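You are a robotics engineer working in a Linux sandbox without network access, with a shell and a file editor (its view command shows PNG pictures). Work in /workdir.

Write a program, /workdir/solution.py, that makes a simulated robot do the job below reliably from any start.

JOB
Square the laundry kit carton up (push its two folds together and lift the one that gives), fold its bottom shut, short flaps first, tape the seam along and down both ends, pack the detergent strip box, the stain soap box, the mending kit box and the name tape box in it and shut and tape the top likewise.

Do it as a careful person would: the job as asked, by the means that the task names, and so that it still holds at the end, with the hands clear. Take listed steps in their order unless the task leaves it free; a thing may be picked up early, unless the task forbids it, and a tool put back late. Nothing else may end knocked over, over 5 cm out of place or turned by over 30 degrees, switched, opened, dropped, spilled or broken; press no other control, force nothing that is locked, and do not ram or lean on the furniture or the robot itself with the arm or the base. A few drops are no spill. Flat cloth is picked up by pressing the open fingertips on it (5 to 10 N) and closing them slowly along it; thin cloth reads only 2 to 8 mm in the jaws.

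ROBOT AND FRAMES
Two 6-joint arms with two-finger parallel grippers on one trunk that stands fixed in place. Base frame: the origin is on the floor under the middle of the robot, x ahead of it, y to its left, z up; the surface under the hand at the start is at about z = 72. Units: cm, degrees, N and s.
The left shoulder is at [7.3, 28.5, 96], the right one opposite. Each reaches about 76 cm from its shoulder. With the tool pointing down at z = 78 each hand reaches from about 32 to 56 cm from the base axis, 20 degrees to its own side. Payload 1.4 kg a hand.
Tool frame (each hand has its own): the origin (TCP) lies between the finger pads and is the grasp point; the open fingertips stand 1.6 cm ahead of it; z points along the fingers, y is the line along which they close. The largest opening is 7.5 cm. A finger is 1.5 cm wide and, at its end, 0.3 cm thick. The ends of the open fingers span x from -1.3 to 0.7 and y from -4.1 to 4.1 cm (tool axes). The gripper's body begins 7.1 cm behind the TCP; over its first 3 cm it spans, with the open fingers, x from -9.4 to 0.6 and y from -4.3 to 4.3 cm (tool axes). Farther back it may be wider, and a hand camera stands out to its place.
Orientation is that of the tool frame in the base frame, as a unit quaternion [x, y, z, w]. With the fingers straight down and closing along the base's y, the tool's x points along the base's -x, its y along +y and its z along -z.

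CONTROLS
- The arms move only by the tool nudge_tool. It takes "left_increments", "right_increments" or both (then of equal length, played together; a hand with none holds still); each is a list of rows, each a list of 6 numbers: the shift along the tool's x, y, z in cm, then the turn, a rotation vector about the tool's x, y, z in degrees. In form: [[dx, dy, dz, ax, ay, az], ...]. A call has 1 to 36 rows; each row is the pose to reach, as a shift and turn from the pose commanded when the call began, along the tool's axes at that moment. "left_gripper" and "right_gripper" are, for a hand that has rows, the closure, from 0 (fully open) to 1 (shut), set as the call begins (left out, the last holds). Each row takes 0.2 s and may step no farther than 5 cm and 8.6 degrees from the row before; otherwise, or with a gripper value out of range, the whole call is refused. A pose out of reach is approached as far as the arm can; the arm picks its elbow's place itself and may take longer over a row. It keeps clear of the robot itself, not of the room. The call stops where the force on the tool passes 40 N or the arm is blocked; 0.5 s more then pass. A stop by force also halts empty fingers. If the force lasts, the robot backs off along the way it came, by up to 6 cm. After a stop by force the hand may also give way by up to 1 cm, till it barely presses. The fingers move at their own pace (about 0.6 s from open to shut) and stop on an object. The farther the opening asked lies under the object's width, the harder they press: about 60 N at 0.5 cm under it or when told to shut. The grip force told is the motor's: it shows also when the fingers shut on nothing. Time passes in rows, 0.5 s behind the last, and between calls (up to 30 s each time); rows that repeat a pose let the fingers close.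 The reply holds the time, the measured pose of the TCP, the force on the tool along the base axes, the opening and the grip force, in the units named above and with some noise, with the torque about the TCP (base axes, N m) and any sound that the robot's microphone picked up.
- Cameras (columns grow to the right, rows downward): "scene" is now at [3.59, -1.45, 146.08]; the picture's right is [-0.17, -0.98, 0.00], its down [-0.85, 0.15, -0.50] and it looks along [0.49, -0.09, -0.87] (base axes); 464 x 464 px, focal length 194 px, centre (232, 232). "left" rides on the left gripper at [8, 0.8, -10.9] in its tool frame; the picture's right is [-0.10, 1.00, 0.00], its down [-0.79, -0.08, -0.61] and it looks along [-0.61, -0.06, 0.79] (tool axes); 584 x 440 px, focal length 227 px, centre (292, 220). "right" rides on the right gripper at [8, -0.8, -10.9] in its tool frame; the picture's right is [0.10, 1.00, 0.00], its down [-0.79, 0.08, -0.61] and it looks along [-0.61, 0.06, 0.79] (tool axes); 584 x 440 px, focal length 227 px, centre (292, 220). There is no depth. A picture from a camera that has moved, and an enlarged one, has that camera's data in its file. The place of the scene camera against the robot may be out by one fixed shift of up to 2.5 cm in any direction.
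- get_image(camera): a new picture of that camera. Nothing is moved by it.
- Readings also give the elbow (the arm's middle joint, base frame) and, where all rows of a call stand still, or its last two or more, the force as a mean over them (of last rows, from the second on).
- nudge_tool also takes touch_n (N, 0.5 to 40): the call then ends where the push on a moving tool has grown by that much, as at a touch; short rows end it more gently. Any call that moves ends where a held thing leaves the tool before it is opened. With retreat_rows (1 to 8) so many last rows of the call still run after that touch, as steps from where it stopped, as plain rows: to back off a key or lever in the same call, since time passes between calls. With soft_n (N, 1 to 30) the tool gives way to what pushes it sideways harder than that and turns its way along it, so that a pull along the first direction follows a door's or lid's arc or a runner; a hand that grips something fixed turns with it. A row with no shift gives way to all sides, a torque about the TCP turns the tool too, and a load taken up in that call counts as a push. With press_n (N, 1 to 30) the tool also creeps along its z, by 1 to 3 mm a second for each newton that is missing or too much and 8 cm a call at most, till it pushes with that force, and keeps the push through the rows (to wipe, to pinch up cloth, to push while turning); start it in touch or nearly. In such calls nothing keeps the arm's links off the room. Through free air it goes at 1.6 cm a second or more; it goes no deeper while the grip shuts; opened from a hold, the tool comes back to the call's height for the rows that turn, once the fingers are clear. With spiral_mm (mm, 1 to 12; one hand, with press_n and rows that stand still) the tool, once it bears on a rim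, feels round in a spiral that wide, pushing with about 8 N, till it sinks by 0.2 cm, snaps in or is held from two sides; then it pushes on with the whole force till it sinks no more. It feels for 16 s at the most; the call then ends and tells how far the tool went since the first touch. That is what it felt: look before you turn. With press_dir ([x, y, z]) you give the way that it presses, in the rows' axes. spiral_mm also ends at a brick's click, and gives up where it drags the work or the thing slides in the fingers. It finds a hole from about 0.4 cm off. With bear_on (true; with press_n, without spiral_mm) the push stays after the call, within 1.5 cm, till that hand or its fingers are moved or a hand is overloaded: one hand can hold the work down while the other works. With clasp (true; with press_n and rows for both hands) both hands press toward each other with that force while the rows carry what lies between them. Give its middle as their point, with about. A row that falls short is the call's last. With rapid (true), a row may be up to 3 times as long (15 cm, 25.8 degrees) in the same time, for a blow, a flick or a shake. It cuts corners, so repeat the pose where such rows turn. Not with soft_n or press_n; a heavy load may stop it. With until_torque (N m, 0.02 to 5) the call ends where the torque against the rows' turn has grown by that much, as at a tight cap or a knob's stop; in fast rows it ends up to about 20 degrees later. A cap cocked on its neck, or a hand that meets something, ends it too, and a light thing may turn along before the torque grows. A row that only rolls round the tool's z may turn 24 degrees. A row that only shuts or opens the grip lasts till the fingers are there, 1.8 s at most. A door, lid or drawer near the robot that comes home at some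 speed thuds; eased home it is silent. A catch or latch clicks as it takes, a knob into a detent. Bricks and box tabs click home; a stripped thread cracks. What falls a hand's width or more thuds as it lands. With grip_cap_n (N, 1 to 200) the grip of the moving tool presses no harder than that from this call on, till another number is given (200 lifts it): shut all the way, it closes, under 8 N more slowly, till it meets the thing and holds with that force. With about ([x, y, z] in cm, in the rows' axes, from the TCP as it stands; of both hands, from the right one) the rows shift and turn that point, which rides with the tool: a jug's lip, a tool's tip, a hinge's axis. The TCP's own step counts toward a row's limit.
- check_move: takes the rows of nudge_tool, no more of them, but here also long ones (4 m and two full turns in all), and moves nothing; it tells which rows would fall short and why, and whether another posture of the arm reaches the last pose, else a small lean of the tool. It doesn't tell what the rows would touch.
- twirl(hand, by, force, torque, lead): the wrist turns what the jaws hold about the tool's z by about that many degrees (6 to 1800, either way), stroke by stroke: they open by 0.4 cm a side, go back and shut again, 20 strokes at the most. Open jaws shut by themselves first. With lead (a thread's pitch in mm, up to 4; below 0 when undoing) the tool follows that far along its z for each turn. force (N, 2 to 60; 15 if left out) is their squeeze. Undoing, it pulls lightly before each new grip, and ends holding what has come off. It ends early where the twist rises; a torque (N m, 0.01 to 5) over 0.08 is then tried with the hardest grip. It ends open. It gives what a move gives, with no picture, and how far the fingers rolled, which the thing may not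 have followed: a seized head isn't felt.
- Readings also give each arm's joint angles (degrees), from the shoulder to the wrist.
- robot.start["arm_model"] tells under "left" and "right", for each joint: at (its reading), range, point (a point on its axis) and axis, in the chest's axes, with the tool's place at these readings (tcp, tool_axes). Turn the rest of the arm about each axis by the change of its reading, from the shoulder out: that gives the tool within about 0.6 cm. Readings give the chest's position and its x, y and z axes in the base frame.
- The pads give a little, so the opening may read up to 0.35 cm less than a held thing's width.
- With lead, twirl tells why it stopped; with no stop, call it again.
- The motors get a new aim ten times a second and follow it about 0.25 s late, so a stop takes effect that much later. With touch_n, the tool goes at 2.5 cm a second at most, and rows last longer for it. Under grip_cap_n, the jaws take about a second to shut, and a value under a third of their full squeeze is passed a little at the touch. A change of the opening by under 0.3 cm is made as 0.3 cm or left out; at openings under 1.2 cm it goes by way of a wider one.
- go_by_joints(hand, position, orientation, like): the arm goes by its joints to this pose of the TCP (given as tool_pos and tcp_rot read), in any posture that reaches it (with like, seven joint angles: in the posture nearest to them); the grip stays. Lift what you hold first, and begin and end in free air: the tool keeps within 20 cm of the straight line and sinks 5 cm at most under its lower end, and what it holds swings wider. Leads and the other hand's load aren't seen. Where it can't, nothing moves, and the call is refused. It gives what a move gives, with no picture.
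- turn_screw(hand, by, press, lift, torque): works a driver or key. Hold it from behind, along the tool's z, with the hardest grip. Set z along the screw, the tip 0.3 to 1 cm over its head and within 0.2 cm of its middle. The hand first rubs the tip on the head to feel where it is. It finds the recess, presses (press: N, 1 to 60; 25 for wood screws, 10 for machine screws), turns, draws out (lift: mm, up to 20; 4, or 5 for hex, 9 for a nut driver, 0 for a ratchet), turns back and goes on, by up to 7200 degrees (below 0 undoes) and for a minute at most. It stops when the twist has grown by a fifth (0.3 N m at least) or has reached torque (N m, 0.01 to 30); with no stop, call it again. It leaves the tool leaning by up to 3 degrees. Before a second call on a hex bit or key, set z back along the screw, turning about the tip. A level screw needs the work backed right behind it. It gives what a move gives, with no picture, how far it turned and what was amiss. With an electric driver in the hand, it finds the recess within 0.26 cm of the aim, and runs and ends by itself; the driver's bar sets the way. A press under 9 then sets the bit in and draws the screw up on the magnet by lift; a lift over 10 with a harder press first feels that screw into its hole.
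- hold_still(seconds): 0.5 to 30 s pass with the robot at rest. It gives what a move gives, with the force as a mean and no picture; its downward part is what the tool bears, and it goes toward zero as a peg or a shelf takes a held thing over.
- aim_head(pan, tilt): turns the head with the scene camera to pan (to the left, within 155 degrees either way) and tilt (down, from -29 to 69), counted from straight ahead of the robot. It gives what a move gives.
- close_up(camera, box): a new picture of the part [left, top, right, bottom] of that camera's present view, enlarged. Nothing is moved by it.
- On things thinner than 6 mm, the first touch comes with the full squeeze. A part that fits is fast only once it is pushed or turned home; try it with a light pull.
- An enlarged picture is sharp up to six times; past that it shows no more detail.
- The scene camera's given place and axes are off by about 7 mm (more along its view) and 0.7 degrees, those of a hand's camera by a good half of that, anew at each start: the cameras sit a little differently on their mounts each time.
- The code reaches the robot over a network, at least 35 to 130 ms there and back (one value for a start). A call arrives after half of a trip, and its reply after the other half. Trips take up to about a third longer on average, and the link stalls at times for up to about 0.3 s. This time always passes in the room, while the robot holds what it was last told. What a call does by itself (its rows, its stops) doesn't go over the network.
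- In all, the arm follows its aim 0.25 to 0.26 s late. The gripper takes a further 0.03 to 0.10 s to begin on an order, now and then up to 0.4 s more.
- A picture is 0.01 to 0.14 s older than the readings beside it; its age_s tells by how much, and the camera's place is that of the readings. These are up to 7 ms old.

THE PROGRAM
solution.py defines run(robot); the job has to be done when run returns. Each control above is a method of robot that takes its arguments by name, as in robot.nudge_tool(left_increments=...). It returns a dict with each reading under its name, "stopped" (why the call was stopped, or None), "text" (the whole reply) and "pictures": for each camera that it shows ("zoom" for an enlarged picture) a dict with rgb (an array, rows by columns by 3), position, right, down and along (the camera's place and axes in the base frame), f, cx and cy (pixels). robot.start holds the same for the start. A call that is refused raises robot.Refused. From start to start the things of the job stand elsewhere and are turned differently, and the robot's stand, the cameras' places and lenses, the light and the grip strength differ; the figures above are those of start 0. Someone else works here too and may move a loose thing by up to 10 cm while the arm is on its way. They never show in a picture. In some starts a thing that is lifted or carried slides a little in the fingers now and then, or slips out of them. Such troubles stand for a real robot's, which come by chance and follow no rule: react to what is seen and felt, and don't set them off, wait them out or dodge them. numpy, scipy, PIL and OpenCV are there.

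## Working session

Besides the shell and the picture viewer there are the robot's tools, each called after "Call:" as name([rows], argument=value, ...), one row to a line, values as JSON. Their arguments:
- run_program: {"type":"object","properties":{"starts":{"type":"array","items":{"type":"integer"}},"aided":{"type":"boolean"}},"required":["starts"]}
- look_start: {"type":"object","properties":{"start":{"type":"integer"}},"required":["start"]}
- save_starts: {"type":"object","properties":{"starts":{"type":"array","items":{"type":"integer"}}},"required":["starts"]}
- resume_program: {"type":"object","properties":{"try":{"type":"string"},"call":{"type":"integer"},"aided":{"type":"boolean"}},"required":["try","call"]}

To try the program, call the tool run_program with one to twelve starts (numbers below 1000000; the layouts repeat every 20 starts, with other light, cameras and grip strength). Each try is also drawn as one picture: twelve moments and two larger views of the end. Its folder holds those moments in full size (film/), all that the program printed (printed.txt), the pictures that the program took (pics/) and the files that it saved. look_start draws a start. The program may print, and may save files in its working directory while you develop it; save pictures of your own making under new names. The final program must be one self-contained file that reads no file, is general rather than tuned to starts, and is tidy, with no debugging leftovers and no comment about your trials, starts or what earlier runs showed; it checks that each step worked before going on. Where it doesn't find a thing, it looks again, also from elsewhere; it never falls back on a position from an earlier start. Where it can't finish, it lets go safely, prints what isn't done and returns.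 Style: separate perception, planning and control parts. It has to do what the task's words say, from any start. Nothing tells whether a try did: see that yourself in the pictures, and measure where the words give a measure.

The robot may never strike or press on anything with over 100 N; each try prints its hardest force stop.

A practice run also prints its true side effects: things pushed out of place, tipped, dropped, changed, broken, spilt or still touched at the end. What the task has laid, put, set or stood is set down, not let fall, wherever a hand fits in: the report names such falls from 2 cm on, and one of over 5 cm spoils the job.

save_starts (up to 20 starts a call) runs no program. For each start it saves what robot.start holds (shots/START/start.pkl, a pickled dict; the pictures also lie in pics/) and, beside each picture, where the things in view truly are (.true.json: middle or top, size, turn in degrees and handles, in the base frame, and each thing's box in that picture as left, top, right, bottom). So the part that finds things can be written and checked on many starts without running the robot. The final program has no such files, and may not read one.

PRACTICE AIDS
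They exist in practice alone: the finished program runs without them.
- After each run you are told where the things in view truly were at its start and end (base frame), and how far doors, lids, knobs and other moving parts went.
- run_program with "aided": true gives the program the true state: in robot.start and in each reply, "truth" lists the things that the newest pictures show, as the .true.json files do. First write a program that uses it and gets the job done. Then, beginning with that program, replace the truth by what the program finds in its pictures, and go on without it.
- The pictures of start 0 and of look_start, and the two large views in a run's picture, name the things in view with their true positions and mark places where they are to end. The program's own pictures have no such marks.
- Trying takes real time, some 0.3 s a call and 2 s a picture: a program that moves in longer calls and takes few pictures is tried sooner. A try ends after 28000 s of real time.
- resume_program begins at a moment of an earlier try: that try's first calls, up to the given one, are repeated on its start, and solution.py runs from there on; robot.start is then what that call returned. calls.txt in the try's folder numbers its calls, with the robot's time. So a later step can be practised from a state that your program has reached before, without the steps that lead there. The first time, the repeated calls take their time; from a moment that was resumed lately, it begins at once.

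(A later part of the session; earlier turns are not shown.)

```bash
cd /workdir; ./mkj x4; cat lib/m_job.py; cat lib/j_tape.py
```

```text
# ======================================================================================
# The job
# ======================================================================================

class Job(Packing):
    """The steps in their order, each begun afresh after an upset."""

    def __init__(self, robot):
        super().__init__(robot)
        self.home = None
        self.steps = [('find the things', self.begin),
                      ('clear a place to work', self.clear_work_place),
                      ('square the carton up', self.square_up),
                      ('stand it on its top flaps', self.stand),
                      ('fold the bottom shut', lambda: self.fold_shut(False)),
                      ('tape the bottom', self.tape),
                      ('turn the carton over', lambda: self.turn_over(self.work_place())),
                      ('pack the four boxes', self.fill),
                      ('fold the top shut', lambda: self.fold_shut(True)),
                      ('tape the top', self.tape),
                      ('put the tape gun back', self.finish)]

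    def persist(self, step, *arguments):
        upsets = 0
        for attempt in range(12):
            self.upsets = upsets
            try:
                if attempt:
                    self.let_go()
                    self.find_again()
                return step(*arguments)
            except Upset as upset:
                print(f'{upset}; trying again')
                upsets += not isinstance(upset, Slip)
            if upsets == 6:
                break
        raise Failed('it went wrong too often')

    def let_go(self):
        """Lift the hands, and put what they hold back where they took it."""
        self.move(*(shifted(arm.pose, 5 * Z * (arm.busy or arm.held is not None)) for arm in self.arms.values()), speed=8)
        for side, arm in self.arms.items():
            arm.busy, arm.astray = False, True
        for side, arm in self.arms.items():
            thing = arm.held
            if thing is not None and arm.load is not None:
                try:
                    self.lay_gun(thing) if isinstance(thing, Gun) else self.set_down(side, thing)
                except Upset as upset:
                    print(upset)
            if arm.held is not None:
                below = (arm.pose @ inv(arm.hold))[:, 3]
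                if isinstance(thing, Gun):
                    self.gun = Gun(*below[:2], thing['yaw'], Gun.ON_BACK)
                else:
                    self.packets[thing.name] = thing.changed(x=below[0], y=below[1])
                self.release(side, OPEN, arm.aim)

    def find_again(self):
        if self.carton.stance == 'lying' and not self.carton['short+']:
            self.find_tube(self.carton, 10, 20)
        else:
            self.find_carton(self.carton, 8, 20)

    def begin(self):
        self.survey()
        self.home = self.gun.changed()

    def stand(self):
        if self.carton['spread'] < 80:
            self.square_up()
        self.stand_up(self.work_place())

    def tape(self):
        spot = self.taping_spot()
        rack = self.gun_place(spot)
        if self.carton.stance == 'upright':
            rack = self.gun.changed()
        yaw = self.carton['yaw'] + wrapped(spot['yaw'] - self.carton['yaw'], 180)
        print('  tape', round(spot['x']), round(spot['y']), spot['yaw'], np.round(self.taping_room(spot)[0], 1), np.round(list(rack.values.values())))
        for turn in (0, -180):
            self.persist(self.tape_end, spot, yaw + turn, rack)

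    def fill(self):
        side, spot = self.packing_spot()
        print('  fill', side, round(spot['x']), round(spot['y']), spot['yaw'])
        self.persist(self.shift_to, spot['x'], spot['y'], self.carton['yaw'] + wrapped(spot['yaw'] - self.carton['yaw'], 180))
        if self.carton['short+'] > -15:
            self.persist(self.open_wide)
        for name in Packet.KINDS:
            if name in self.packets:
                self.persist(self.pack, name, side, spot)

    def finish(self):
        place = self.resting_place(self.home)
        self.move_gun(place, min(12.0, 27 - gap(place.frame, self.home.frame)[1]))
        self.find_carton(self.carton)
        points = np.vstack([thing.corners() for thing in self.loose()])
        for side in self.arms:
            self.make_way(side, np.column_stack([points, np.zeros(len(points))]), 11)

    def work(self):
        try:
            while self.steps:
                self.persist(self.steps[0][1])
                del self.steps[0]
        except Failed as failure:
            print(f'Stopped: {failure}. Not done: ' + '; '.join(name for name, _ in self.steps) + '.')
            self.let_go()


class Handling(Folding):
    """Finding the tape gun and moving it about with the right hand; a hold is the hand's pose along the gun's own axes."""
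    WEIGHT, MASS_POINT = 4.7, np.array([-1.5, -1.2, 2.9])

    @staticmethod
    def hold_on(gun, flip, lean, tilt=0.0):
        """A hold on the handle from above; it lies farther back where the plate would be in the fingers' way."""
        point = apply(gun.frame, (-9.5 if gun.up == Gun.FLAT else -11.8, *Gun.HANDLE[1:]))
        return inv(gun.frame) @ pose(tool_down(gun['yaw'] + flip, lean), point + (0.035 * abs(tilt) - 0.6) * Z)

    @staticmethod
    def reaching(gun, hold, tilt):
        """The hand's pose for a hold; if it comes tilted, the gun rolls into line as the fingers close."""
        T = gun.frame @ hold
        return turned(T, gun.foot[:3, 0], tilt, T[:3, 3])

    def bearing(self, gun, hold, push=(0, 0, 0)):
        """The command that holds the gun at a pose against its weight and pushes with its roller."""
        kin, back = self.right.kin, inv(hold)
        return kin.straining(kin.straining(gun @ hold, self.WEIGHT * Z, apply(back, self.MASS_POINT)), push, apply(back, Gun.ROLLER))

    def gun_spots(self, yaws, up=Gun.FLAT):
        """Places for the gun on the right part of the board."""
        spots = [Gun(*apply(self.board.foot, [x, y, 0])[:2], self.board['yaw'] + yaw, up)
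                 for x, y, yaw in itertools.product(range(-6, 13, 3), range(-39, -14, 3), yaws)]
        return [gun for gun in spots if (np.abs(apply(inv(self.board.foot), gun.balls()[2:, :3])[:, :2]) < (16, 43)).all()]

    def find_gun(self):
        """Find the gun near where it was last known, however it has come to rest."""
        others, views = self.loose([self.gun]), []
        for attempt in range(5):
            last, (T, half) = self.gun, self.gun.bounds()
            points = apply(T, CORNERS * (half + np.array([2, 3, 0]) * (1 + 2 * attempt)))
            taken = [view.posture for view in views if view.camera == 'right']
            fresh = self.look_from('right', points, unlike=taken, near=22 + 3 * attempt, far=38 + 4 * attempt), self.overview(points, 12)
            views = views[-2:] + [view for view in fresh if view is not None]
            fits = [fitted(last, views, 12, 30, others)]
            if fits[0][1] < 0.7:
                fits += [fitted(Gun(last['x'], last['y'], 0, up), views, 20 + 6 * attempt, 180, others) for up in Gun.STANCES]
            found, rating = max(fits, key=lambda fit: fit[1])
            if rating > 0.42:
                self.gun = found
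            if rating > 0.7 - 0.06 * attempt:
                return
        raise Failed('the tape gun is not found')

    def take_gun(self, hold, tilt=0.0):
        arm, T = self.right, self.reaching(self.gun, hold, tilt)
        self.go('right', shifted(T, 8 * Z), 6.0)
        self.confirm(self.gun)
        self.move(right=shifted(T, 3 * Z), speed=10)
        self.servo(right=T, tries=2, speed=6)
        self.move(right=arm.aim, grip={'right': 0.0}, hold=4)
        print('  width', arm.width, arm.force.round())
        if not -0.6 < arm.width - (2.2 if self.gun.up in (Gun.FLAT, Gun.FLIPPED) else 3.4) < 1.1:
            self.release('right', 6.0, shifted(T, 9 * Z))
            raise Upset('the tape gun was not gripped')
        arm.held, arm.hold, arm.load, self.gun = self.gun, hold, placed(inv(hold), Gun.BALLS + [0, 0, 0, 0.7]), None
        self.move(right=[self.bearing(shifted(T @ inv(hold), up * Z), hold) for up in (1, 5 + 0.1 * abs(tilt))], speed=6)

    def release(self, side, opening, way):
        arm = self.arms[side]
        arm.held, arm.load = None, None
        self.move(**{side: arm.aim}, grip={side: opening}, grip_cap_n=200, hold=3)
        self.move(**{side: way}, speed=10)

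    def lay_gun(self, gun):
        """Set the gun down; one that is set down on a slant settles in the stance that it leans to."""
        hold, T = self.right.hold, gun.frame
        self.go('right', self.bearing(shifted(T, 6 * Z), hold), speed=15)
        self.move(right=self.bearing(shifted(T, 2.5 * Z), hold), speed=8)
        self.servo(right=shifted(T @ hold, 1.5 * Z), tries=1, speed=6)
        self.move(right=[self.bearing(T, hold), T @ hold], speed=2, hold=1, touch_n=16)
        self.gun = Gun(gun['x'], gun['y'], gun['yaw'], max(Gun.STANCES, key=lambda up: np.dot(up, gun.up)))
        out = self.right.aim @ pose(p=-4.5 * Z)
        self.release('right', 5.6, [out, shifted(out, 5 * Z)])

    def holds(self, gun):
        """The ranked ways (flip, lean, tilt) to take the gun where it is."""
        options = [(cost + 0.05 * abs(choice[2]), choice) for cost, choice in variants((0, 180), (10, 25, -5, -20, 40, -35), (0, 12, -12, 24, -24))]

        def way(*choice):
            return [shifted(self.reaching(gun, self.hold_on(gun, *choice), choice[2]), up * Z) for up in (0, 8)]

        roll = Cluster(gun.balls()[4:] - [0, 0, 0, 3 if gun.up == Gun.FLAT else 1])
        return self.ranked('right', options, way, 6.0, but=[self.gun], avoid=[roll])

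    def plan_move(self, goals):
        """The room left, the best hold and tilt to take the gun with, and the best of some goals (cost, gun) for that hold."""
        plans, untilted = [], {option[2][:2]: option for option in self.holds(self.gun)[::-1]}
        for merit, left, choice, _ in untilted.values():
            hold = self.hold_on(self.gun, *choice)
            put = self.ranked('right', [(cost, (goal, goal.frame)) for cost, goal in goals], lambda _, T: [T @ hold, shifted(T @ hold, 6 * Z)],
                              5.0, but=[self.gun], load=placed(inv(hold), Gun.BALLS))[0]
            plans.append((min(merit, put[0]) + 0.3 * (merit + put[0]), min(left, put[1]), (hold, choice[2]), put[2][0]))
        return max(plans, key=lambda plan: plan[0])[1:]

    def plan_righting(self):
        """A move that rolls the gun about its length, toward lying on its plate."""
        toward, rolls = (Gun.ON_BACK, (82, 76)) if self.gun.up == Gun.FLIPPED else (Gun.FLAT, (66, 56, 48))
        middle = apply(self.board.foot, [2, -28, 0])
        return self.plan_move([(0.5 * i + 0.08 * math.dist(middle, spot.foot[:3, 3]), spot) for i, roll in enumerate(rolls) for spot in
                               self.gun_spots(range(0, 360, 30), np.multiply(self.gun.up, cos(roll)) + np.multiply(toward, sin(roll)))])

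    def topple(self, thing, half, height, cost):
        """Push a thing that stands on edge over with a fingertip, at some height; `cost` rates its own y (1) or the opposite way."""
        def way(toward, yaw, lean):
            R, ahead = tool_down(yaw, lean), thing.foot[:3, 1] * toward
            start = thing.foot[:3, 3] + height * Z - ahead * (half + bulge(R, ahead, 2.0))
            return [tip_at(R, start + ahead * along + up * Z) for along, up in ((-2, 6), (-2, 0), (0.85 * height, 0), (0.85 * height, 6))]

        costs = {toward: cost(toward) for toward in (1, -1)}
        options = [(price + costs[choice[0]], choice) for price, choice in variants(costs, (0, 30, -30, 60, -60, -90), (15, 0, 30, 45, 55))]
        side, (_, left, choice, _) = max(((side, self.ranked(side, options, way, but=[thing])[0]) for side in self.arms), key=lambda plan: plan[1][0])
        print('  topple', side, round(left, 1), choice, costs)
        if left < -1.0:
            raise Failed(f'the {thing.name} is out of reach')
        self.go(side, way(*choice)[0], 0.0)
        self.move(**{side: way(*choice)[1:]}, speed=4)

    def topple_gun(self):
        """Tip the gun over to the side where it stays on the board and can be taken."""
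        def cost(toward):
            T = turned(self.gun.frame, self.gun.foot[:3, 0], -90 * toward, apply(self.gun.foot, [0, 2.6 * toward, 0]))
            fallen = Gun(*apply(T, Gun.MIDDLE * Z)[:2], heading(T[:3, 0]), Gun.FLAT if T[2, 2] > 0 else Gun.FLIPPED)
            free = min(obstacle.distance(fallen.balls()) for obstacle in self.obstacles([self.gun]))
            beyond = (np.abs(apply(inv(self.board.foot), fallen.foot[:3, 3])[:2]) - (16, 44)).max()
            return 1.5 * (fallen.up == Gun.FLIPPED) + np.clip([-self.holds(fallen)[0][1], -free, beyond], 0, 6).sum()

        self.topple(self.gun, 2.9, 9.0, cost)

    def move_gun(self, goal, askew=12.0):
        """Bring the gun to a place, and see that it lies there on its plate."""
        for moves in range(8):
            distance, angle = gap(self.gun.frame, goal.frame)
            if distance < 2.8 and angle < askew:
                return
            if not moves:
                self.find_gun()
            left, hold, place = self.plan_move([(0.0, goal)]) if self.gun.up == Gun.FLAT else self.plan_righting()
            if left < -0.5 and self.gun.up == Gun.FLAT:
                spots = self.gun_spots(range(0, 360, 30))
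                left, hold, place = self.plan_move([(np.dot(gap(spot.foot, goal.foot), (0.05, 0.02)), spot) for spot in spots])
            print('  gun', self.gun.up, np.round(list(self.gun.values.values())), round(left, 1), hold[1], np.round(list(place.values.values())), np.round(place.up, 2))
            if left < -0.5 and self.gun.up in (Gun.ON_BACK, Gun.ON_BELLY):
                self.topple_gun()
            elif left < -2.0:
                raise Failed('the tape gun cannot be taken where it lies')
            else:
                self.take_gun(*hold)
                self.lay_gun(place)
            self.find_gun()
        raise Failed('the tape gun does not get to its place')


class Taping(Handling):
    """Working the tape gun with the right hand while the left one holds the flaps down."""
    WORKING = pose(tool_down(180, -25), [-10, -2.6, 2.3])  # the hold to tape with
    # The roller's way: how far along the seam and how high over the lid, the gun's slope, and the push along and up in N.
    STRIP = ((17.8, -3.5, 83, 0, 0), (16, -5, 84, 0, 0), (12.6, -5, 84, -5, 0), (12.6, -2.8, 82, -4, 1), (12.6, 1, 79, -2.2, 1),
             (10.7, 1.25, 76, -1, -7), (8, 1.25, 72, -1.5, -8), (4.5, 1.25, 67, -1, -8), (-5, 1.25, 55, -1.5, -8), (-5, 14, 55, 0, 0))
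    laid = None

    @staticmethod
    def gun_on(S, along, up, slope, aside=0.0):
        """The gun's pose with its roller at a place over the seam S."""
        u, v = cos(slope) * X - sin(slope) * Z, sin(slope) * X + cos(slope) * Z
        return S @ tip_at(np.column_stack([u, v, np.cross(u, v)]), [along, aside, PLY + up], Gun.ROLLER)

    def holding(self, S, yaw, lean, up=0.5, force=0.0, along=-7.0):
        return self.left.kin.straining(S @ tip_at(tool_down(yaw, lean), [along, 0, up]), -force * Z)

    def taping_room(self, carton):
        """The room left when this carton is taped, and the left hand's turn and lean for it."""
        S, load = self.seam(carton), placed(inv(self.WORKING), Gun.BALLS)
        limits = dict(but=[self.carton, self.gun], touch=[Block(*carton.changed(**dict.fromkeys(Carton.UPPER, 90)).bounds())])
        _, right, _, q = self.ranked('right', variants(), lambda: [self.gun_on(S, *step[:3]) @ self.WORKING for step in self.STRIP],
                                     load=load, **limits)[0]
        _, left, choice, _ = self.ranked('left', variants((0, 10, -10), (45, 55, 35)), lambda *c: [self.holding(S, *c, 1.5), self.holding(S, *c, 7, 0, -11)],
                                         OPEN, avoid=[Cluster(self.right.kin.balls(q[7], 2.3, load))], **limits)[0]
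        return min(left, right), choice

    def taping_spot(self):
        """The carton where it is best taped: with room to spin it, and turned so that the gun works over the board."""
        middle = self.work_place()
        spots = [self.carton.changed(x=middle[0] + x, y=middle[1] + y, yaw=yaw)
                 for x in (0, -2.5, 2.5) for y in (0, -3, -6, 3) for yaw in (-42, -50, -58, -66)]

        def merit(spot):
            spinning = min(self.clearance(spot.changed(yaw=yaw)) for yaw in range(0, 180, 30))
            far = max(0.0, math.dist(spot.foot[:2, 3], self.left.kin.base) - 54)
            cost = 0.08 * math.dist(middle, spot.foot[:2, 3]) + 0.6 * far + 0.05 * abs(spot['yaw'] + 61)
            return min(self.taping_room(spot)[0], 3.0) + min(spinning, 2.5) - cost

        return max(spots, key=merit)

    def gun_place(self, carton):
        """Where the gun can lie so that the right hand takes it both ways, clear of the spinning carton."""
        spinning = Cluster(np.array([[carton['x'], carton['y'], BOARD_Z + z, 15.0] for z in (0, 8, 16)]))
        options = [(0.01 * (gun['yaw'] - self.board['yaw']) + 0.04 * math.dist(apply(inv(self.board.foot), gun.foot[:3, 3]), (4, -32, 0))
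                    + 0.3 * max(0.0, 5 - spinning.distance(gun.balls())), (gun,))
                   for gun in self.gun_spots(range(0, 100, 8)) if spinning.distance(gun.balls()) > 0]

        def way(gun):
            return [shifted(gun.frame @ hold, up * Z) for hold in (self.hold_on(gun, 0, 10), self.WORKING) for up in (0, 9)]

        return self.plan('right', options, way, opening=5.5, but=[self.gun, self.carton], avoid=[spinning])[0]

    def resting_place(self, home):
        """A place for the gun close to where it lay at first, where the hand has room to let go of it."""
        middle = apply(home.foot, [-3.6, -1, 0])
        places = [(0.06 * abs(turn) + 0.6 * abs(out), shifted(turned(home.foot, Z, turn, middle), out * self.board.foot[:3, 0]))
                  for turn in (0, 8, -8, 14, -14, 19, -19) for out in (0, 1.5)]
        guns = [(cost, Gun(*T[:2, 3], heading(T[:3, 0]))) for cost, T in places]
        return max(guns, key=lambda option: min(self.plan_move([(0.0, option[1])])[0], 3.0) - option[0])[1]

    def lay_strip(self, rack):
        """Lay one strip up the far end wall and along the seam, well past its middle.

        If it came off the roll in one piece, `laid` is where the carton stood for it."""
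        S, (_, choice), off = self.seam(), self.taping_room(self.carton), np.zeros(5)

        def roller(*steps):
            return [self.bearing(self.gun_on(S, *step[:3]), self.WORKING, S[:3, :3] @ (step[3], 0, step[4])) for step in steps + off]

        def rolled():
            return apply(inv(S) @ self.right.pose @ inv(self.WORKING), Gun.ROLLER)[::2] - (0, PLY)

        self.go('left', self.holding(S, *choice, 9), OPEN)
        self.confirm(self.carton)
        self.servo(self.holding(S, *choice, 5.5), tries=1)
        self.move([self.holding(S, *choice, 2), self.holding(S, *choice, 0.5, 7)], speed=4, hold=2)
        print('  hold', self.left.force.round(), end=' ')
        self.move(self.left.kin.straining(self.left.aim, -np.clip(21 - self.left.force[2], 0, 12) * Z), speed=3, hold=2)
        print(self.left.force.round())
        self.left.busy, self.carton = True, self.carton.changed(**dict.fromkeys(Carton.UPPER, 90))
        self.find_gun()
        distance, angle = gap(self.gun.frame, rack.frame)
        if distance > 4.5 or angle > 20:
            raise Upset('the tape gun has been moved')
        self.take_gun(self.WORKING)
        self.go('right', *roller(self.STRIP[0]), speed=15)
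        self.move(right=roller(self.STRIP[1]), speed=8, hold=2)
        self.move(right=roller(self.STRIP[2]), speed=3, hold=2)
        wall, self.heard = rolled()[0], []
        off[0] = np.clip(wall - self.STRIP[2][0], -1.5, 1.5)
        self.move(right=roller(self.STRIP[3]), speed=3)
        for up in np.arange(-1.8, 4, 0.55):  # feel for the edge: a roller that flies over it breaks the tape
            self.move(right=roller((self.STRIP[4][0], up, *self.STRIP[4][2:])), speed=2, hold=1)
            print('  edge', round(up, 1), rolled(), self.heard[-1:])
            if rolled()[0] < wall - 0.9:
                break
        off[1] = np.clip(rolled()[1] - self.STRIP[5][1], -2, 2)
        self.move(right=roller(*self.STRIP[5:8]), speed=3, hold=1)
        print('  lid', rolled(), self.heard)
        whole = 'rip' in str(self.heard) and 'snap' not in str(self.heard) and rolled()[0] < self.STRIP[6][0]
        self.left.busy = False
        self.move([self.holding(S, *choice, 2.5), self.holding(S, *choice, 7, 0, -11)], speed=8)
        self.make_way('left', self.right.kin.balls(self.right.kin.solve(np.array(roller(*self.STRIP[7:]))), 2.3, self.right.load))
        if rolled()[0] < self.STRIP[6][0]:
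            self.move(right=roller(self.STRIP[8]), speed=3, hold=1)
        self.move(right=roller((rolled()[0] - off[0], *self.STRIP[9][1:])), speed=6)
        self.laid = self.carton.foot if whole else None
        self.lay_gun(rack)

    def shows_tape(self, views):
        """Whether tape is seen up to the seam's far end; looks from elsewhere while a part of that is hidden."""
        seen, banded = taped(self.seam(), views)
        for _ in range(2):
            if banded.mean() < 0.85 and not seen.all():
                views = views + self.watch(self.carton, elsewhere=True)
                seen, banded = taped(self.seam(), views)
        print('  taped', seen.sum(), banded.sum())
        return banded.sum() > 0.85 * seen.sum()

    def tape_end(self, spot, yaw, rack):
        """Turn one end of the carton away from the robot and tape the seam from there."""
        self.move_gun(rack)
        if self.laid is None:
            self.shift_to(spot['x'], spot['y'], yaw)
            self.lay_strip(rack)
        views = self.find_carton(self.carton, 4, 10)
        whole, self.laid = self.laid is not None and gap(self.laid, self.carton.foot)[0] < 3, None
        for name in ('long+', 'long-'):
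            self.carton = scan(self.carton, name, (90, 55), views)
        if not whole or min(self.carton['long+'], self.carton['long-']) < 90 or not self.shows_tape(views):
            raise Upset('the tape does not lie as it should')
```

```bash
cd /workdir; cat lib/g_square.py
```

```text
# ======================================================================================
# Skills
# ======================================================================================

LYING_X = 40.0
WORK_PLACE = np.array([36.5, -9.0])


class Folds:
    """The fingertips' poses at the two folds of a lying tube; B is a frame under its floor wall, with y to the left.

    A pose begins with the hand's turn and lean; `angle` is that of the walls, and `force` the push toward the other fold."""
    GIVE = 19.5  # the degrees by which a wrist joint yields under the most that it can bear

    def __init__(self, B, left, right):
        self.B, self.kins, self.floors = B, (left.kin, right.kin), [0.0, 0.0]

    def left(self, turn, lean, tilt, angle=0.0, out=0.0, up=0.0, force=0.0, down=0.0):
        R = rot(X, -np.interp(angle, (35, 85), (tilt, 33))) @ tool_down(turn, lean)
        return self.kins[0].straining(self.B @ tip_at(R, [0, 11.3 + out, self.floors[0] + up]), -force * self.B[:3, 1] - down * Z)

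    def right(self, turn, lean, angle, depth, out=0.0, up=0.0, force=0.0):
        R = rot(X, np.interp(depth, (0.5, 1.3), (0.08 * angle - 2, 13 - 0.05 * angle))) @ tool_down(turn, lean + 0.1 * angle)
        fold = np.array([0, -11, 2 * PLY]) + rot(X, -angle) @ [0, -15.1, -2 * PLY]
        T = self.B @ tip_at(R, fold - Y * (bulge(R, Y, depth) + out) + Z * (self.floors[1] + up - depth))
        return self.kins[1].straining(T, force * self.B[:3, 1])

    def overload(self, *choice):
        """The cost of pushing hard with the left hand held like this."""
        kin = self.kins[0]
        free, strained = kin.solve(np.array([self.left(*choice), self.left(*choice, 0, 0, 0, 31, 4)]))
        return 0.5 * max(0.0, np.nan_to_num(np.abs(strained - free).max(), nan=40) - self.GIVE + 1) + 0.3 * np.clip(6 - kin.margin(strained), 0, 15)


class Squaring(Cell):
    """Opening the flat carton into a square tube."""
    FACE = np.array([-0.3, 0.95, -0.6])  # where the finger's side bears on a wall
    ARC = (20, 17), (29, 13), (41, 10), (55, 7), (70, 5), (85, 3)  # the walls' angle and the push that it takes

    def square_up(self):
        for attempt, push in enumerate(((27, 7), (29, 10), (25, 5), (30, 7), (23, 8), (28, 4), (30, 11))):
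            if self.carton['spread'] < 10:
                self.bring_out()
            if self.carton['spread'] < 60 and not self.raise_fold(*push):
                self.find_tube(self.carton, 10, 15)
                continue
            self.overfold(min(10 + 7 * attempt, 30))
            if self.carton['spread'] > 86 - attempt:
                return
        raise Failed('the carton is not squared up')

    def floor_wall(self, carton=None):
        """A frame under the wall that the tube lies on, x along the tube and y to the left."""
        carton = carton or self.carton
        return carton.foot @ pose(rot(Z, -90), [7.5 * cos(carton['spread']), 0, 0])

    def farthest(self, thing):
        """How far a thing reaches beyond the board's middle line."""
        return apply(inv(self.board.foot), thing.corners())[:, 0].max()

    def crowding(self, there, thing):
        """By how much a flat thing, if it lay `there`, would be too near to another."""
        half = thing.bounds()[1]
        outline = apply(there.foot, list(itertools.product(*np.linspace(-half[:2], half[:2], 9).T, (0.5,))))
        return max(0.0, 1 - min(other.distance(np.column_stack([outline, np.zeros(len(outline))])) for other in self.bodies([thing])))

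    def shove(self, thing, cost, lengths):
        """Push a flat thing by an edge with a fingertip, in the way that lowers its `cost` most; returns it as it should then lie."""
        half = thing.bounds()[1]
        top, gyration = 2 * half[2], half[:2] @ half[:2] / 3.5
        depth = min(0.75 * top, 1.6)

        def moved(point, normal, length):
            lever = np.cross(point, normal)[2]
            advance = length / (1 + lever ** 2 / gyration)
            turn = math.degrees(advance * lever / gyration)
            x, y, _ = apply(thing.foot, rot(Z, turn / 2) @ normal * advance)
            return thing.changed(x=x, y=y, yaw=thing['yaw'] + turn)

        def price(there):
            return cost(there) + self.crowding(there, thing)

        def way(push, yaw, lean, toward):
            (point, normal, length), R = push, leant(yaw, lean, toward)
            behind = bulge(R, thing.foot[:3, :3] @ normal, depth)
            steps = (0, -1.5, top), (0, behind + 1.6, top + 1.2), (0, behind + 1.6, top - depth), *((s, behind, top - depth) for s in (0, 0.5, 1))
            return [tip_at(R, apply(moved(point, normal, s * length).foot, point - normal * out + up * Z)) for s, out, up in steps]

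        pushes = [(np.cross(normal, Z) * half * share - normal * half, normal, length)
                  for normal in (X, -X, Y, -Y) for share in np.linspace(-0.84, 0.84, 13) for length in lengths]
        for push in sorted((push for push in pushes if price(moved(*push)) < price(thing) - 0.3), key=lambda push: price(moved(*push))):
            plans = []
            for side, arm in self.arms.items():
                azimuth = heading(apply(thing.foot, push[0])[:2] - arm.kin.base)
                options = variants([push], azimuth + np.array([0, 45, -45, 90, -90]), (10, 22, 34, 45, 55), (azimuth, azimuth - 45 * arm.way, 180))
                plans.append((*self.ranked(side, options, way, but=[thing], touch=[Block(*thing.bounds())])[0][:3], side))
            _, left, choice, side = max(plans, key=lambda plan: plan[0])
            if left > 2.0:
                break
        else:
            raise Failed(f'the {thing.name} cannot be pushed within reach')
        print('  shove', thing.name[:5], side, round(left, 1), push[0].round(1), push[2], np.round(choice[1:]), round(price(thing), 1), round(price(moved(*push)), 1))
        self.stroke(side, thing, way(*choice))
        return moved(*push)

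    def stroke(self, side, thing, way):
        """Feel for a flat thing's top, go down beside it and push it along."""
        arm = self.arms[side]
        self.make_way(self.other(side).side, arm.kin.balls(arm.kin.solve(np.array(way))))
        self.go(side, shifted(way[0], 4 * Z), 0.0)
        self.confirm(thing)
        self.servo(**{side: shifted(way[0], 1.8 * Z)}, tries=2, speed=6)
        self.move(**{side: shifted(arm.aim, -3.2 * Z)}, speed=2, touch_n=5)
        lag = arm.aim[:3, 3] - arm.pose[:3, 3] + np.clip(arm.tip[2] - apply(way[0], TIP)[2], -0.8, 0.8) * Z
        print('  stroke', lag.round(1), arm.force.round(), end=' ')
        self.move(**{side: [shifted(way[0], lag + 1.2 * Z), shifted(way[1], lag)]}, speed=5)
        if not self.move(**{side: [shifted(T, lag) for T in way[2:]]}, speed=3.5, hold=2):
            self.servo(**{side: way[-1]}, tries=2, within=0.6, limit=12, sideways=True, speed=3.5)
        print((arm.tip - apply(way[-1], TIP)).round(1), arm.force.round())
        self.move(**{side: [between(arm.aim, shifted(way[-2], lag), 0.2), shifted(arm.aim, 7 * Z)]}, speed=8)

    def plan_folds(self, carton):
        """The room that the hands have at the folds of a lying tube, and how each is best held there."""
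        folds = Folds(self.floor_wall(carton), self.left, self.right)
        standing = Block(*self.tube_on(folds.B[:3, 3], carton['yaw'], 90).bounds())
        options = [(cost + folds.overload(*choice), choice) for cost, choice in variants((0, 12), (10, 0, 20, 30), (13, 22, 30))]
        _, left, l, _ = self.ranked('left', options, lambda *c: [folds.left(*c, 85), folds.left(*c, 85, 1, 5)], but=self.loose(), touch=[standing])[0]
        _, right, r, _ = self.ranked('right', variants((0, -12, 12, -25, 25), (15, 8, 0, -7)),
                                     lambda *c: [folds.right(*c, *step) for step in ((2, 0.5, 1.3), (2, 0.5, 0, 0, 30), (12, 0.5, 0, 0, 30), (90, 2))],
                                     but=[self.carton])[0]
        return min(left - folds.overload(*l), right), l, r

    def bring_out(self):
        """Push the flat carton to where the hands get at both its folds."""
        if self.plan_folds(self.carton)[0] > 1.2:
            return
        goals = [self.carton.changed(x=x, y=y, yaw=self.board['yaw'] + 90 + turn) for turn in range(-24, 25, 6) for x, y, _ in
                 apply(self.board.foot, [[x, y, 0] for x in (0, 2, 4, 6) for y in (-2, 1, 4)])]
        goal = max((goal for goal in goals if self.farthest(goal) < 22.5), key=lambda goal: min(self.plan_folds(goal)[0], 2.8)
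                   - 0.5 * self.crowding(goal, self.carton) - np.dot(gap(goal.foot, self.board.foot @ level(7, 0, 90, 0)), (0.15, 0.02)))

        def cost(carton):
            return np.linalg.norm(apply(carton.foot - goal.foot, np.outer((18, -18), X))) + max(0.0, self.farthest(carton) - 22.5)

        for pushes in range(8):
            self.find_tube(self.shove(self.carton, cost, (2.5, 4.5, 6.5)), 8, 25)
            print('  bring', apply(inv(self.board.foot), self.carton.foot[:3, 3]).round(1), round(self.carton['yaw'] - self.board['yaw'] - 90), self.plan_folds(self.carton))
            if self.plan_folds(self.carton)[0] > 1.5 - 0.2 * pushes or cost(self.carton) < 2.5:
                return

    def find_tube(self, expected, span, turn):
        self.carton = expected
        floor = self.floor_wall()[:3, 3]
        views = self.watch(expected)
        tubes = [self.tube_on(floor, expected['yaw'], spread) for spread in (2, 20, 40, 60, 76, 90, 104)]
        tubes = [search(tube, views, (span, 4), turn, 1.6)[0] for tube in tubes]
        best = max(tubes, key=lambda tube: quality(tube, views, 0.8))
        best = scan(fitted(best, views, 2, 4)[0], 'spread', best['spread'] + np.arange(-8, 9, 2), views)
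        self.carton, rating = fitted(best.changed(spread=max(best['spread'], 2)), views, 1, 2, spread=4)
        if rating < 0.5:
            self.find_carton(best, spread=10)

    @staticmethod
    def tube_on(floor, yaw, spread):
        x, y, _ = floor - rot(Z, yaw) @ X * 7.5 * cos(spread)
        return Carton(x, y, yaw, 'lying', spread=spread)

    def raise_fold(self, push, press):
        """Push the folds together and lift the right one till the walls stand; False if it did not give.

        The left fingertip is kept on the board with the force `press`, since it would hold the walls shut if it bore on the upper one.
        A fingertip on the board has only just hold of the flat fold, so it lifts that once, then again with a deeper hold."""
        B, yaw, spread = self.floor_wall(), self.carton['yaw'], self.carton['spread']
        inward, flat = B[:3, 1], spread < 10
        outward = np.clip((LYING_X - B[0, 3]) / B[0, 0], 0, max(0.0, 19.8 - self.farthest(self.carton)))
        drift = np.clip(WORK_PLACE[1] + 2 - B[1, 3], min(apply(inv(B), self.board.foot[:3, 3])[1] + 1.5, 0.0), 0.0)
        first, folds = (2.0, 0.5) if flat else (spread, 2.2), Folds(B, self.left, self.right)
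        left, right, floors, (free, l, r) = folds.left, folds.right, folds.floors, self.plan_folds(self.carton)
        print('  folds', round(free, 1), l, r)
        if free < -2.5:
            raise Failed('the hands have no room at the folds')

        def swing(*steps, **options):
            """Both hands through steps (angle, depth, force) of the fold's arc; True if they were stopped."""
            return self.move([left(*l, angle, 0, 0.003 * angle, max(force, 2), 2) for angle, _, force in steps],
                             [right(*r, angle, depth, 0, 0, force) for angle, depth, force in steps], **options)

        def give_up():
            self.move(*([shifted(arm.pose, up * Z + 1.5 * arm.way * inward) for up in (0.5, 7)] for arm in self.arms.values()), speed=8)
            return False

        finger = np.vstack([placed(left(*l, angle, 1.7), hand_balls(0)) for angle in (0, 85)])
        if any(Block(*packet.bounds()).distance(finger) < 0.3 for packet in self.packets.values()):
            self.go('left', left(*l, 0, -0.5, 7), 0.0)
            self.move(left=[left(*l, 0, out, up) for out, up in ((-0.5, 1.7), (1.7, 1.4), (4.7, 1.2), (1, 3))], speed=5)
        self.go_both(left(*l, first[0], 1, 5), right(*r, *first, 1.3, 5), 0.0)
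        self.confirm(self.carton)
        self.servo(left(*l, first[0], 1, 2), right(*r, *first, 1.3, 2 * flat), tries=2, speed=8)
        for i, arm in enumerate((self.left, self.right)[:1 + flat]):
            self.move(**{arm.side: shifted(arm.aim, -4 * Z)}, speed=2, touch_n=8)
            floors[i] = max(arm.tip[2] - BOARD_Z, -0.8)
        if max(floors) > 1.0:
            return give_up()
        self.move(left(*l, first[0], 1, 0, 0, 2), right(*r, *first, 1.1), speed=3, hold=1)
        swing((*first, 3), speed=3, hold=1)
        if flat:
            for angle, force, down, slide in ((3, 10, 2, 0), (3, 10, 2, outward), (2, 2, press, 0), (3, push, press, 0), (12, push, press, 0)):
                B = folds.B = B @ pose(p=slide * X)
                self.carton = self.tube_on(B[:3, 3], yaw, 2)
                stopped = self.move(left(*l, 0, 0, 0, force, down), right(*r, angle, 0.5, 0, 0, force), speed=4 if angle < 5 else 2, hold=1)
                print('  push', force, round(self.left.tip[2] - BOARD_Z - floors[0], 2), self.left.force.round(), self.right.force.round())
                if stopped or (force > 5 and min(self.left.force @ inward, -self.right.force @ inward) < 0.5 * force):
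                    return give_up()
            apart_flat = np.linalg.norm(self.left.tip - self.right.tip)
            if swing(*[(angle, 0.4, force) for angle, force in self.ARC[:3]], speed=5, hold=1):
                return give_up()
            if np.linalg.norm(self.left.tip - self.right.tip) > apart_flat:
                swing((20, 0.4, 14), (3, 0.4, 8), (2, 0.4, 0), speed=5)
                return give_up()
            if swing(*[(angle, 0.4, force) for angle, force in self.ARC[3:]], speed=5, hold=10):
                return give_up()
            self.move(left(*l, 85, 0, 0, 2, 2), [right(*r, *step) for step in ((60, 0.4, 1), (40, 0.4, 1.5), (22, 0.4, 2), (14, 2.0, 1.5))], speed=8, hold=6)
            swing((14, 2.0, 3), (14, 2.0, 16), speed=4, hold=1)
        if swing(*[(angle, 1.3, force) for angle, force in self.ARC if angle > first[0]], speed=5) or np.linalg.norm(self.right.force) > 16:
            return give_up()
        self.move([left(*l, 85, out, 0.7, 3) for out in (0, drift)], [shifted(self.right.aim, out * inward) for out in (0, drift)], speed=4)
        self.carton = self.tube_on(apply(B, [0, drift, 0]), yaw, 85)
        self.left.busy = True
        return True

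    def overfold(self, seconds, angle=146):
        """Lean the walls past the square, so that they spring back to it."""
        B = self.floor_wall()

        def right(yaw, lean, tilt, a, radius=14.3):
            R = rot(X, -tilt) @ tool_down(yaw, lean)
            return B @ tip_at(R, [0, -10.8 - radius * cos(a), radius * sin(a)], self.FACE)

        r = self.plan('right', variants((0, 15, -15), (28, 20, 36, 12), (25, 18, 10)),
                      lambda *c: [right(*c, a) for a in (70, 102, angle)], but=self.loose(), least=-1.5)
        if self.left.busy:
            self.left.busy = False
            self.move(right=right(*r, 102, 14.6), speed=4, spin=20)
            self.move(left=[shifted(self.left.aim, apply(B, v) - B[:3, 3]) for v in ([0, 3, 3], [0, 18, 13])], speed=10)
        else:
            self.go('right', right(*r, 62, 19), 0.0)
            self.confirm(self.carton)
            self.move(right=[right(*r, 72, 14.8), right(*r, 102, 14.6)], speed=6)
        self.make_way('left', self.right.kin.balls(self.right.kin.solve(np.array([right(*r, a) for a in (110, angle)]))), 4)
        self.move(right=[right(*r, a) for a in (112, 125)], speed=5)
        self.move(right=[right(*r, a) for a in (138, angle + 8)], speed=2.5, touch_n=10)
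        self.wait(seconds)
        self.move(right=[right(*r, a, 14.5) for a in (125, 110, 95, 85)] + [right(*r[:2], 10, 70, 17)], speed=6)
        self.move(right=shifted(self.right.aim, 5 * Z - 4 * B[:3, 1]))
        self.find_tube(self.tube_on(B[:3, 3], self.carton['yaw'], 90), 8, 10)
```

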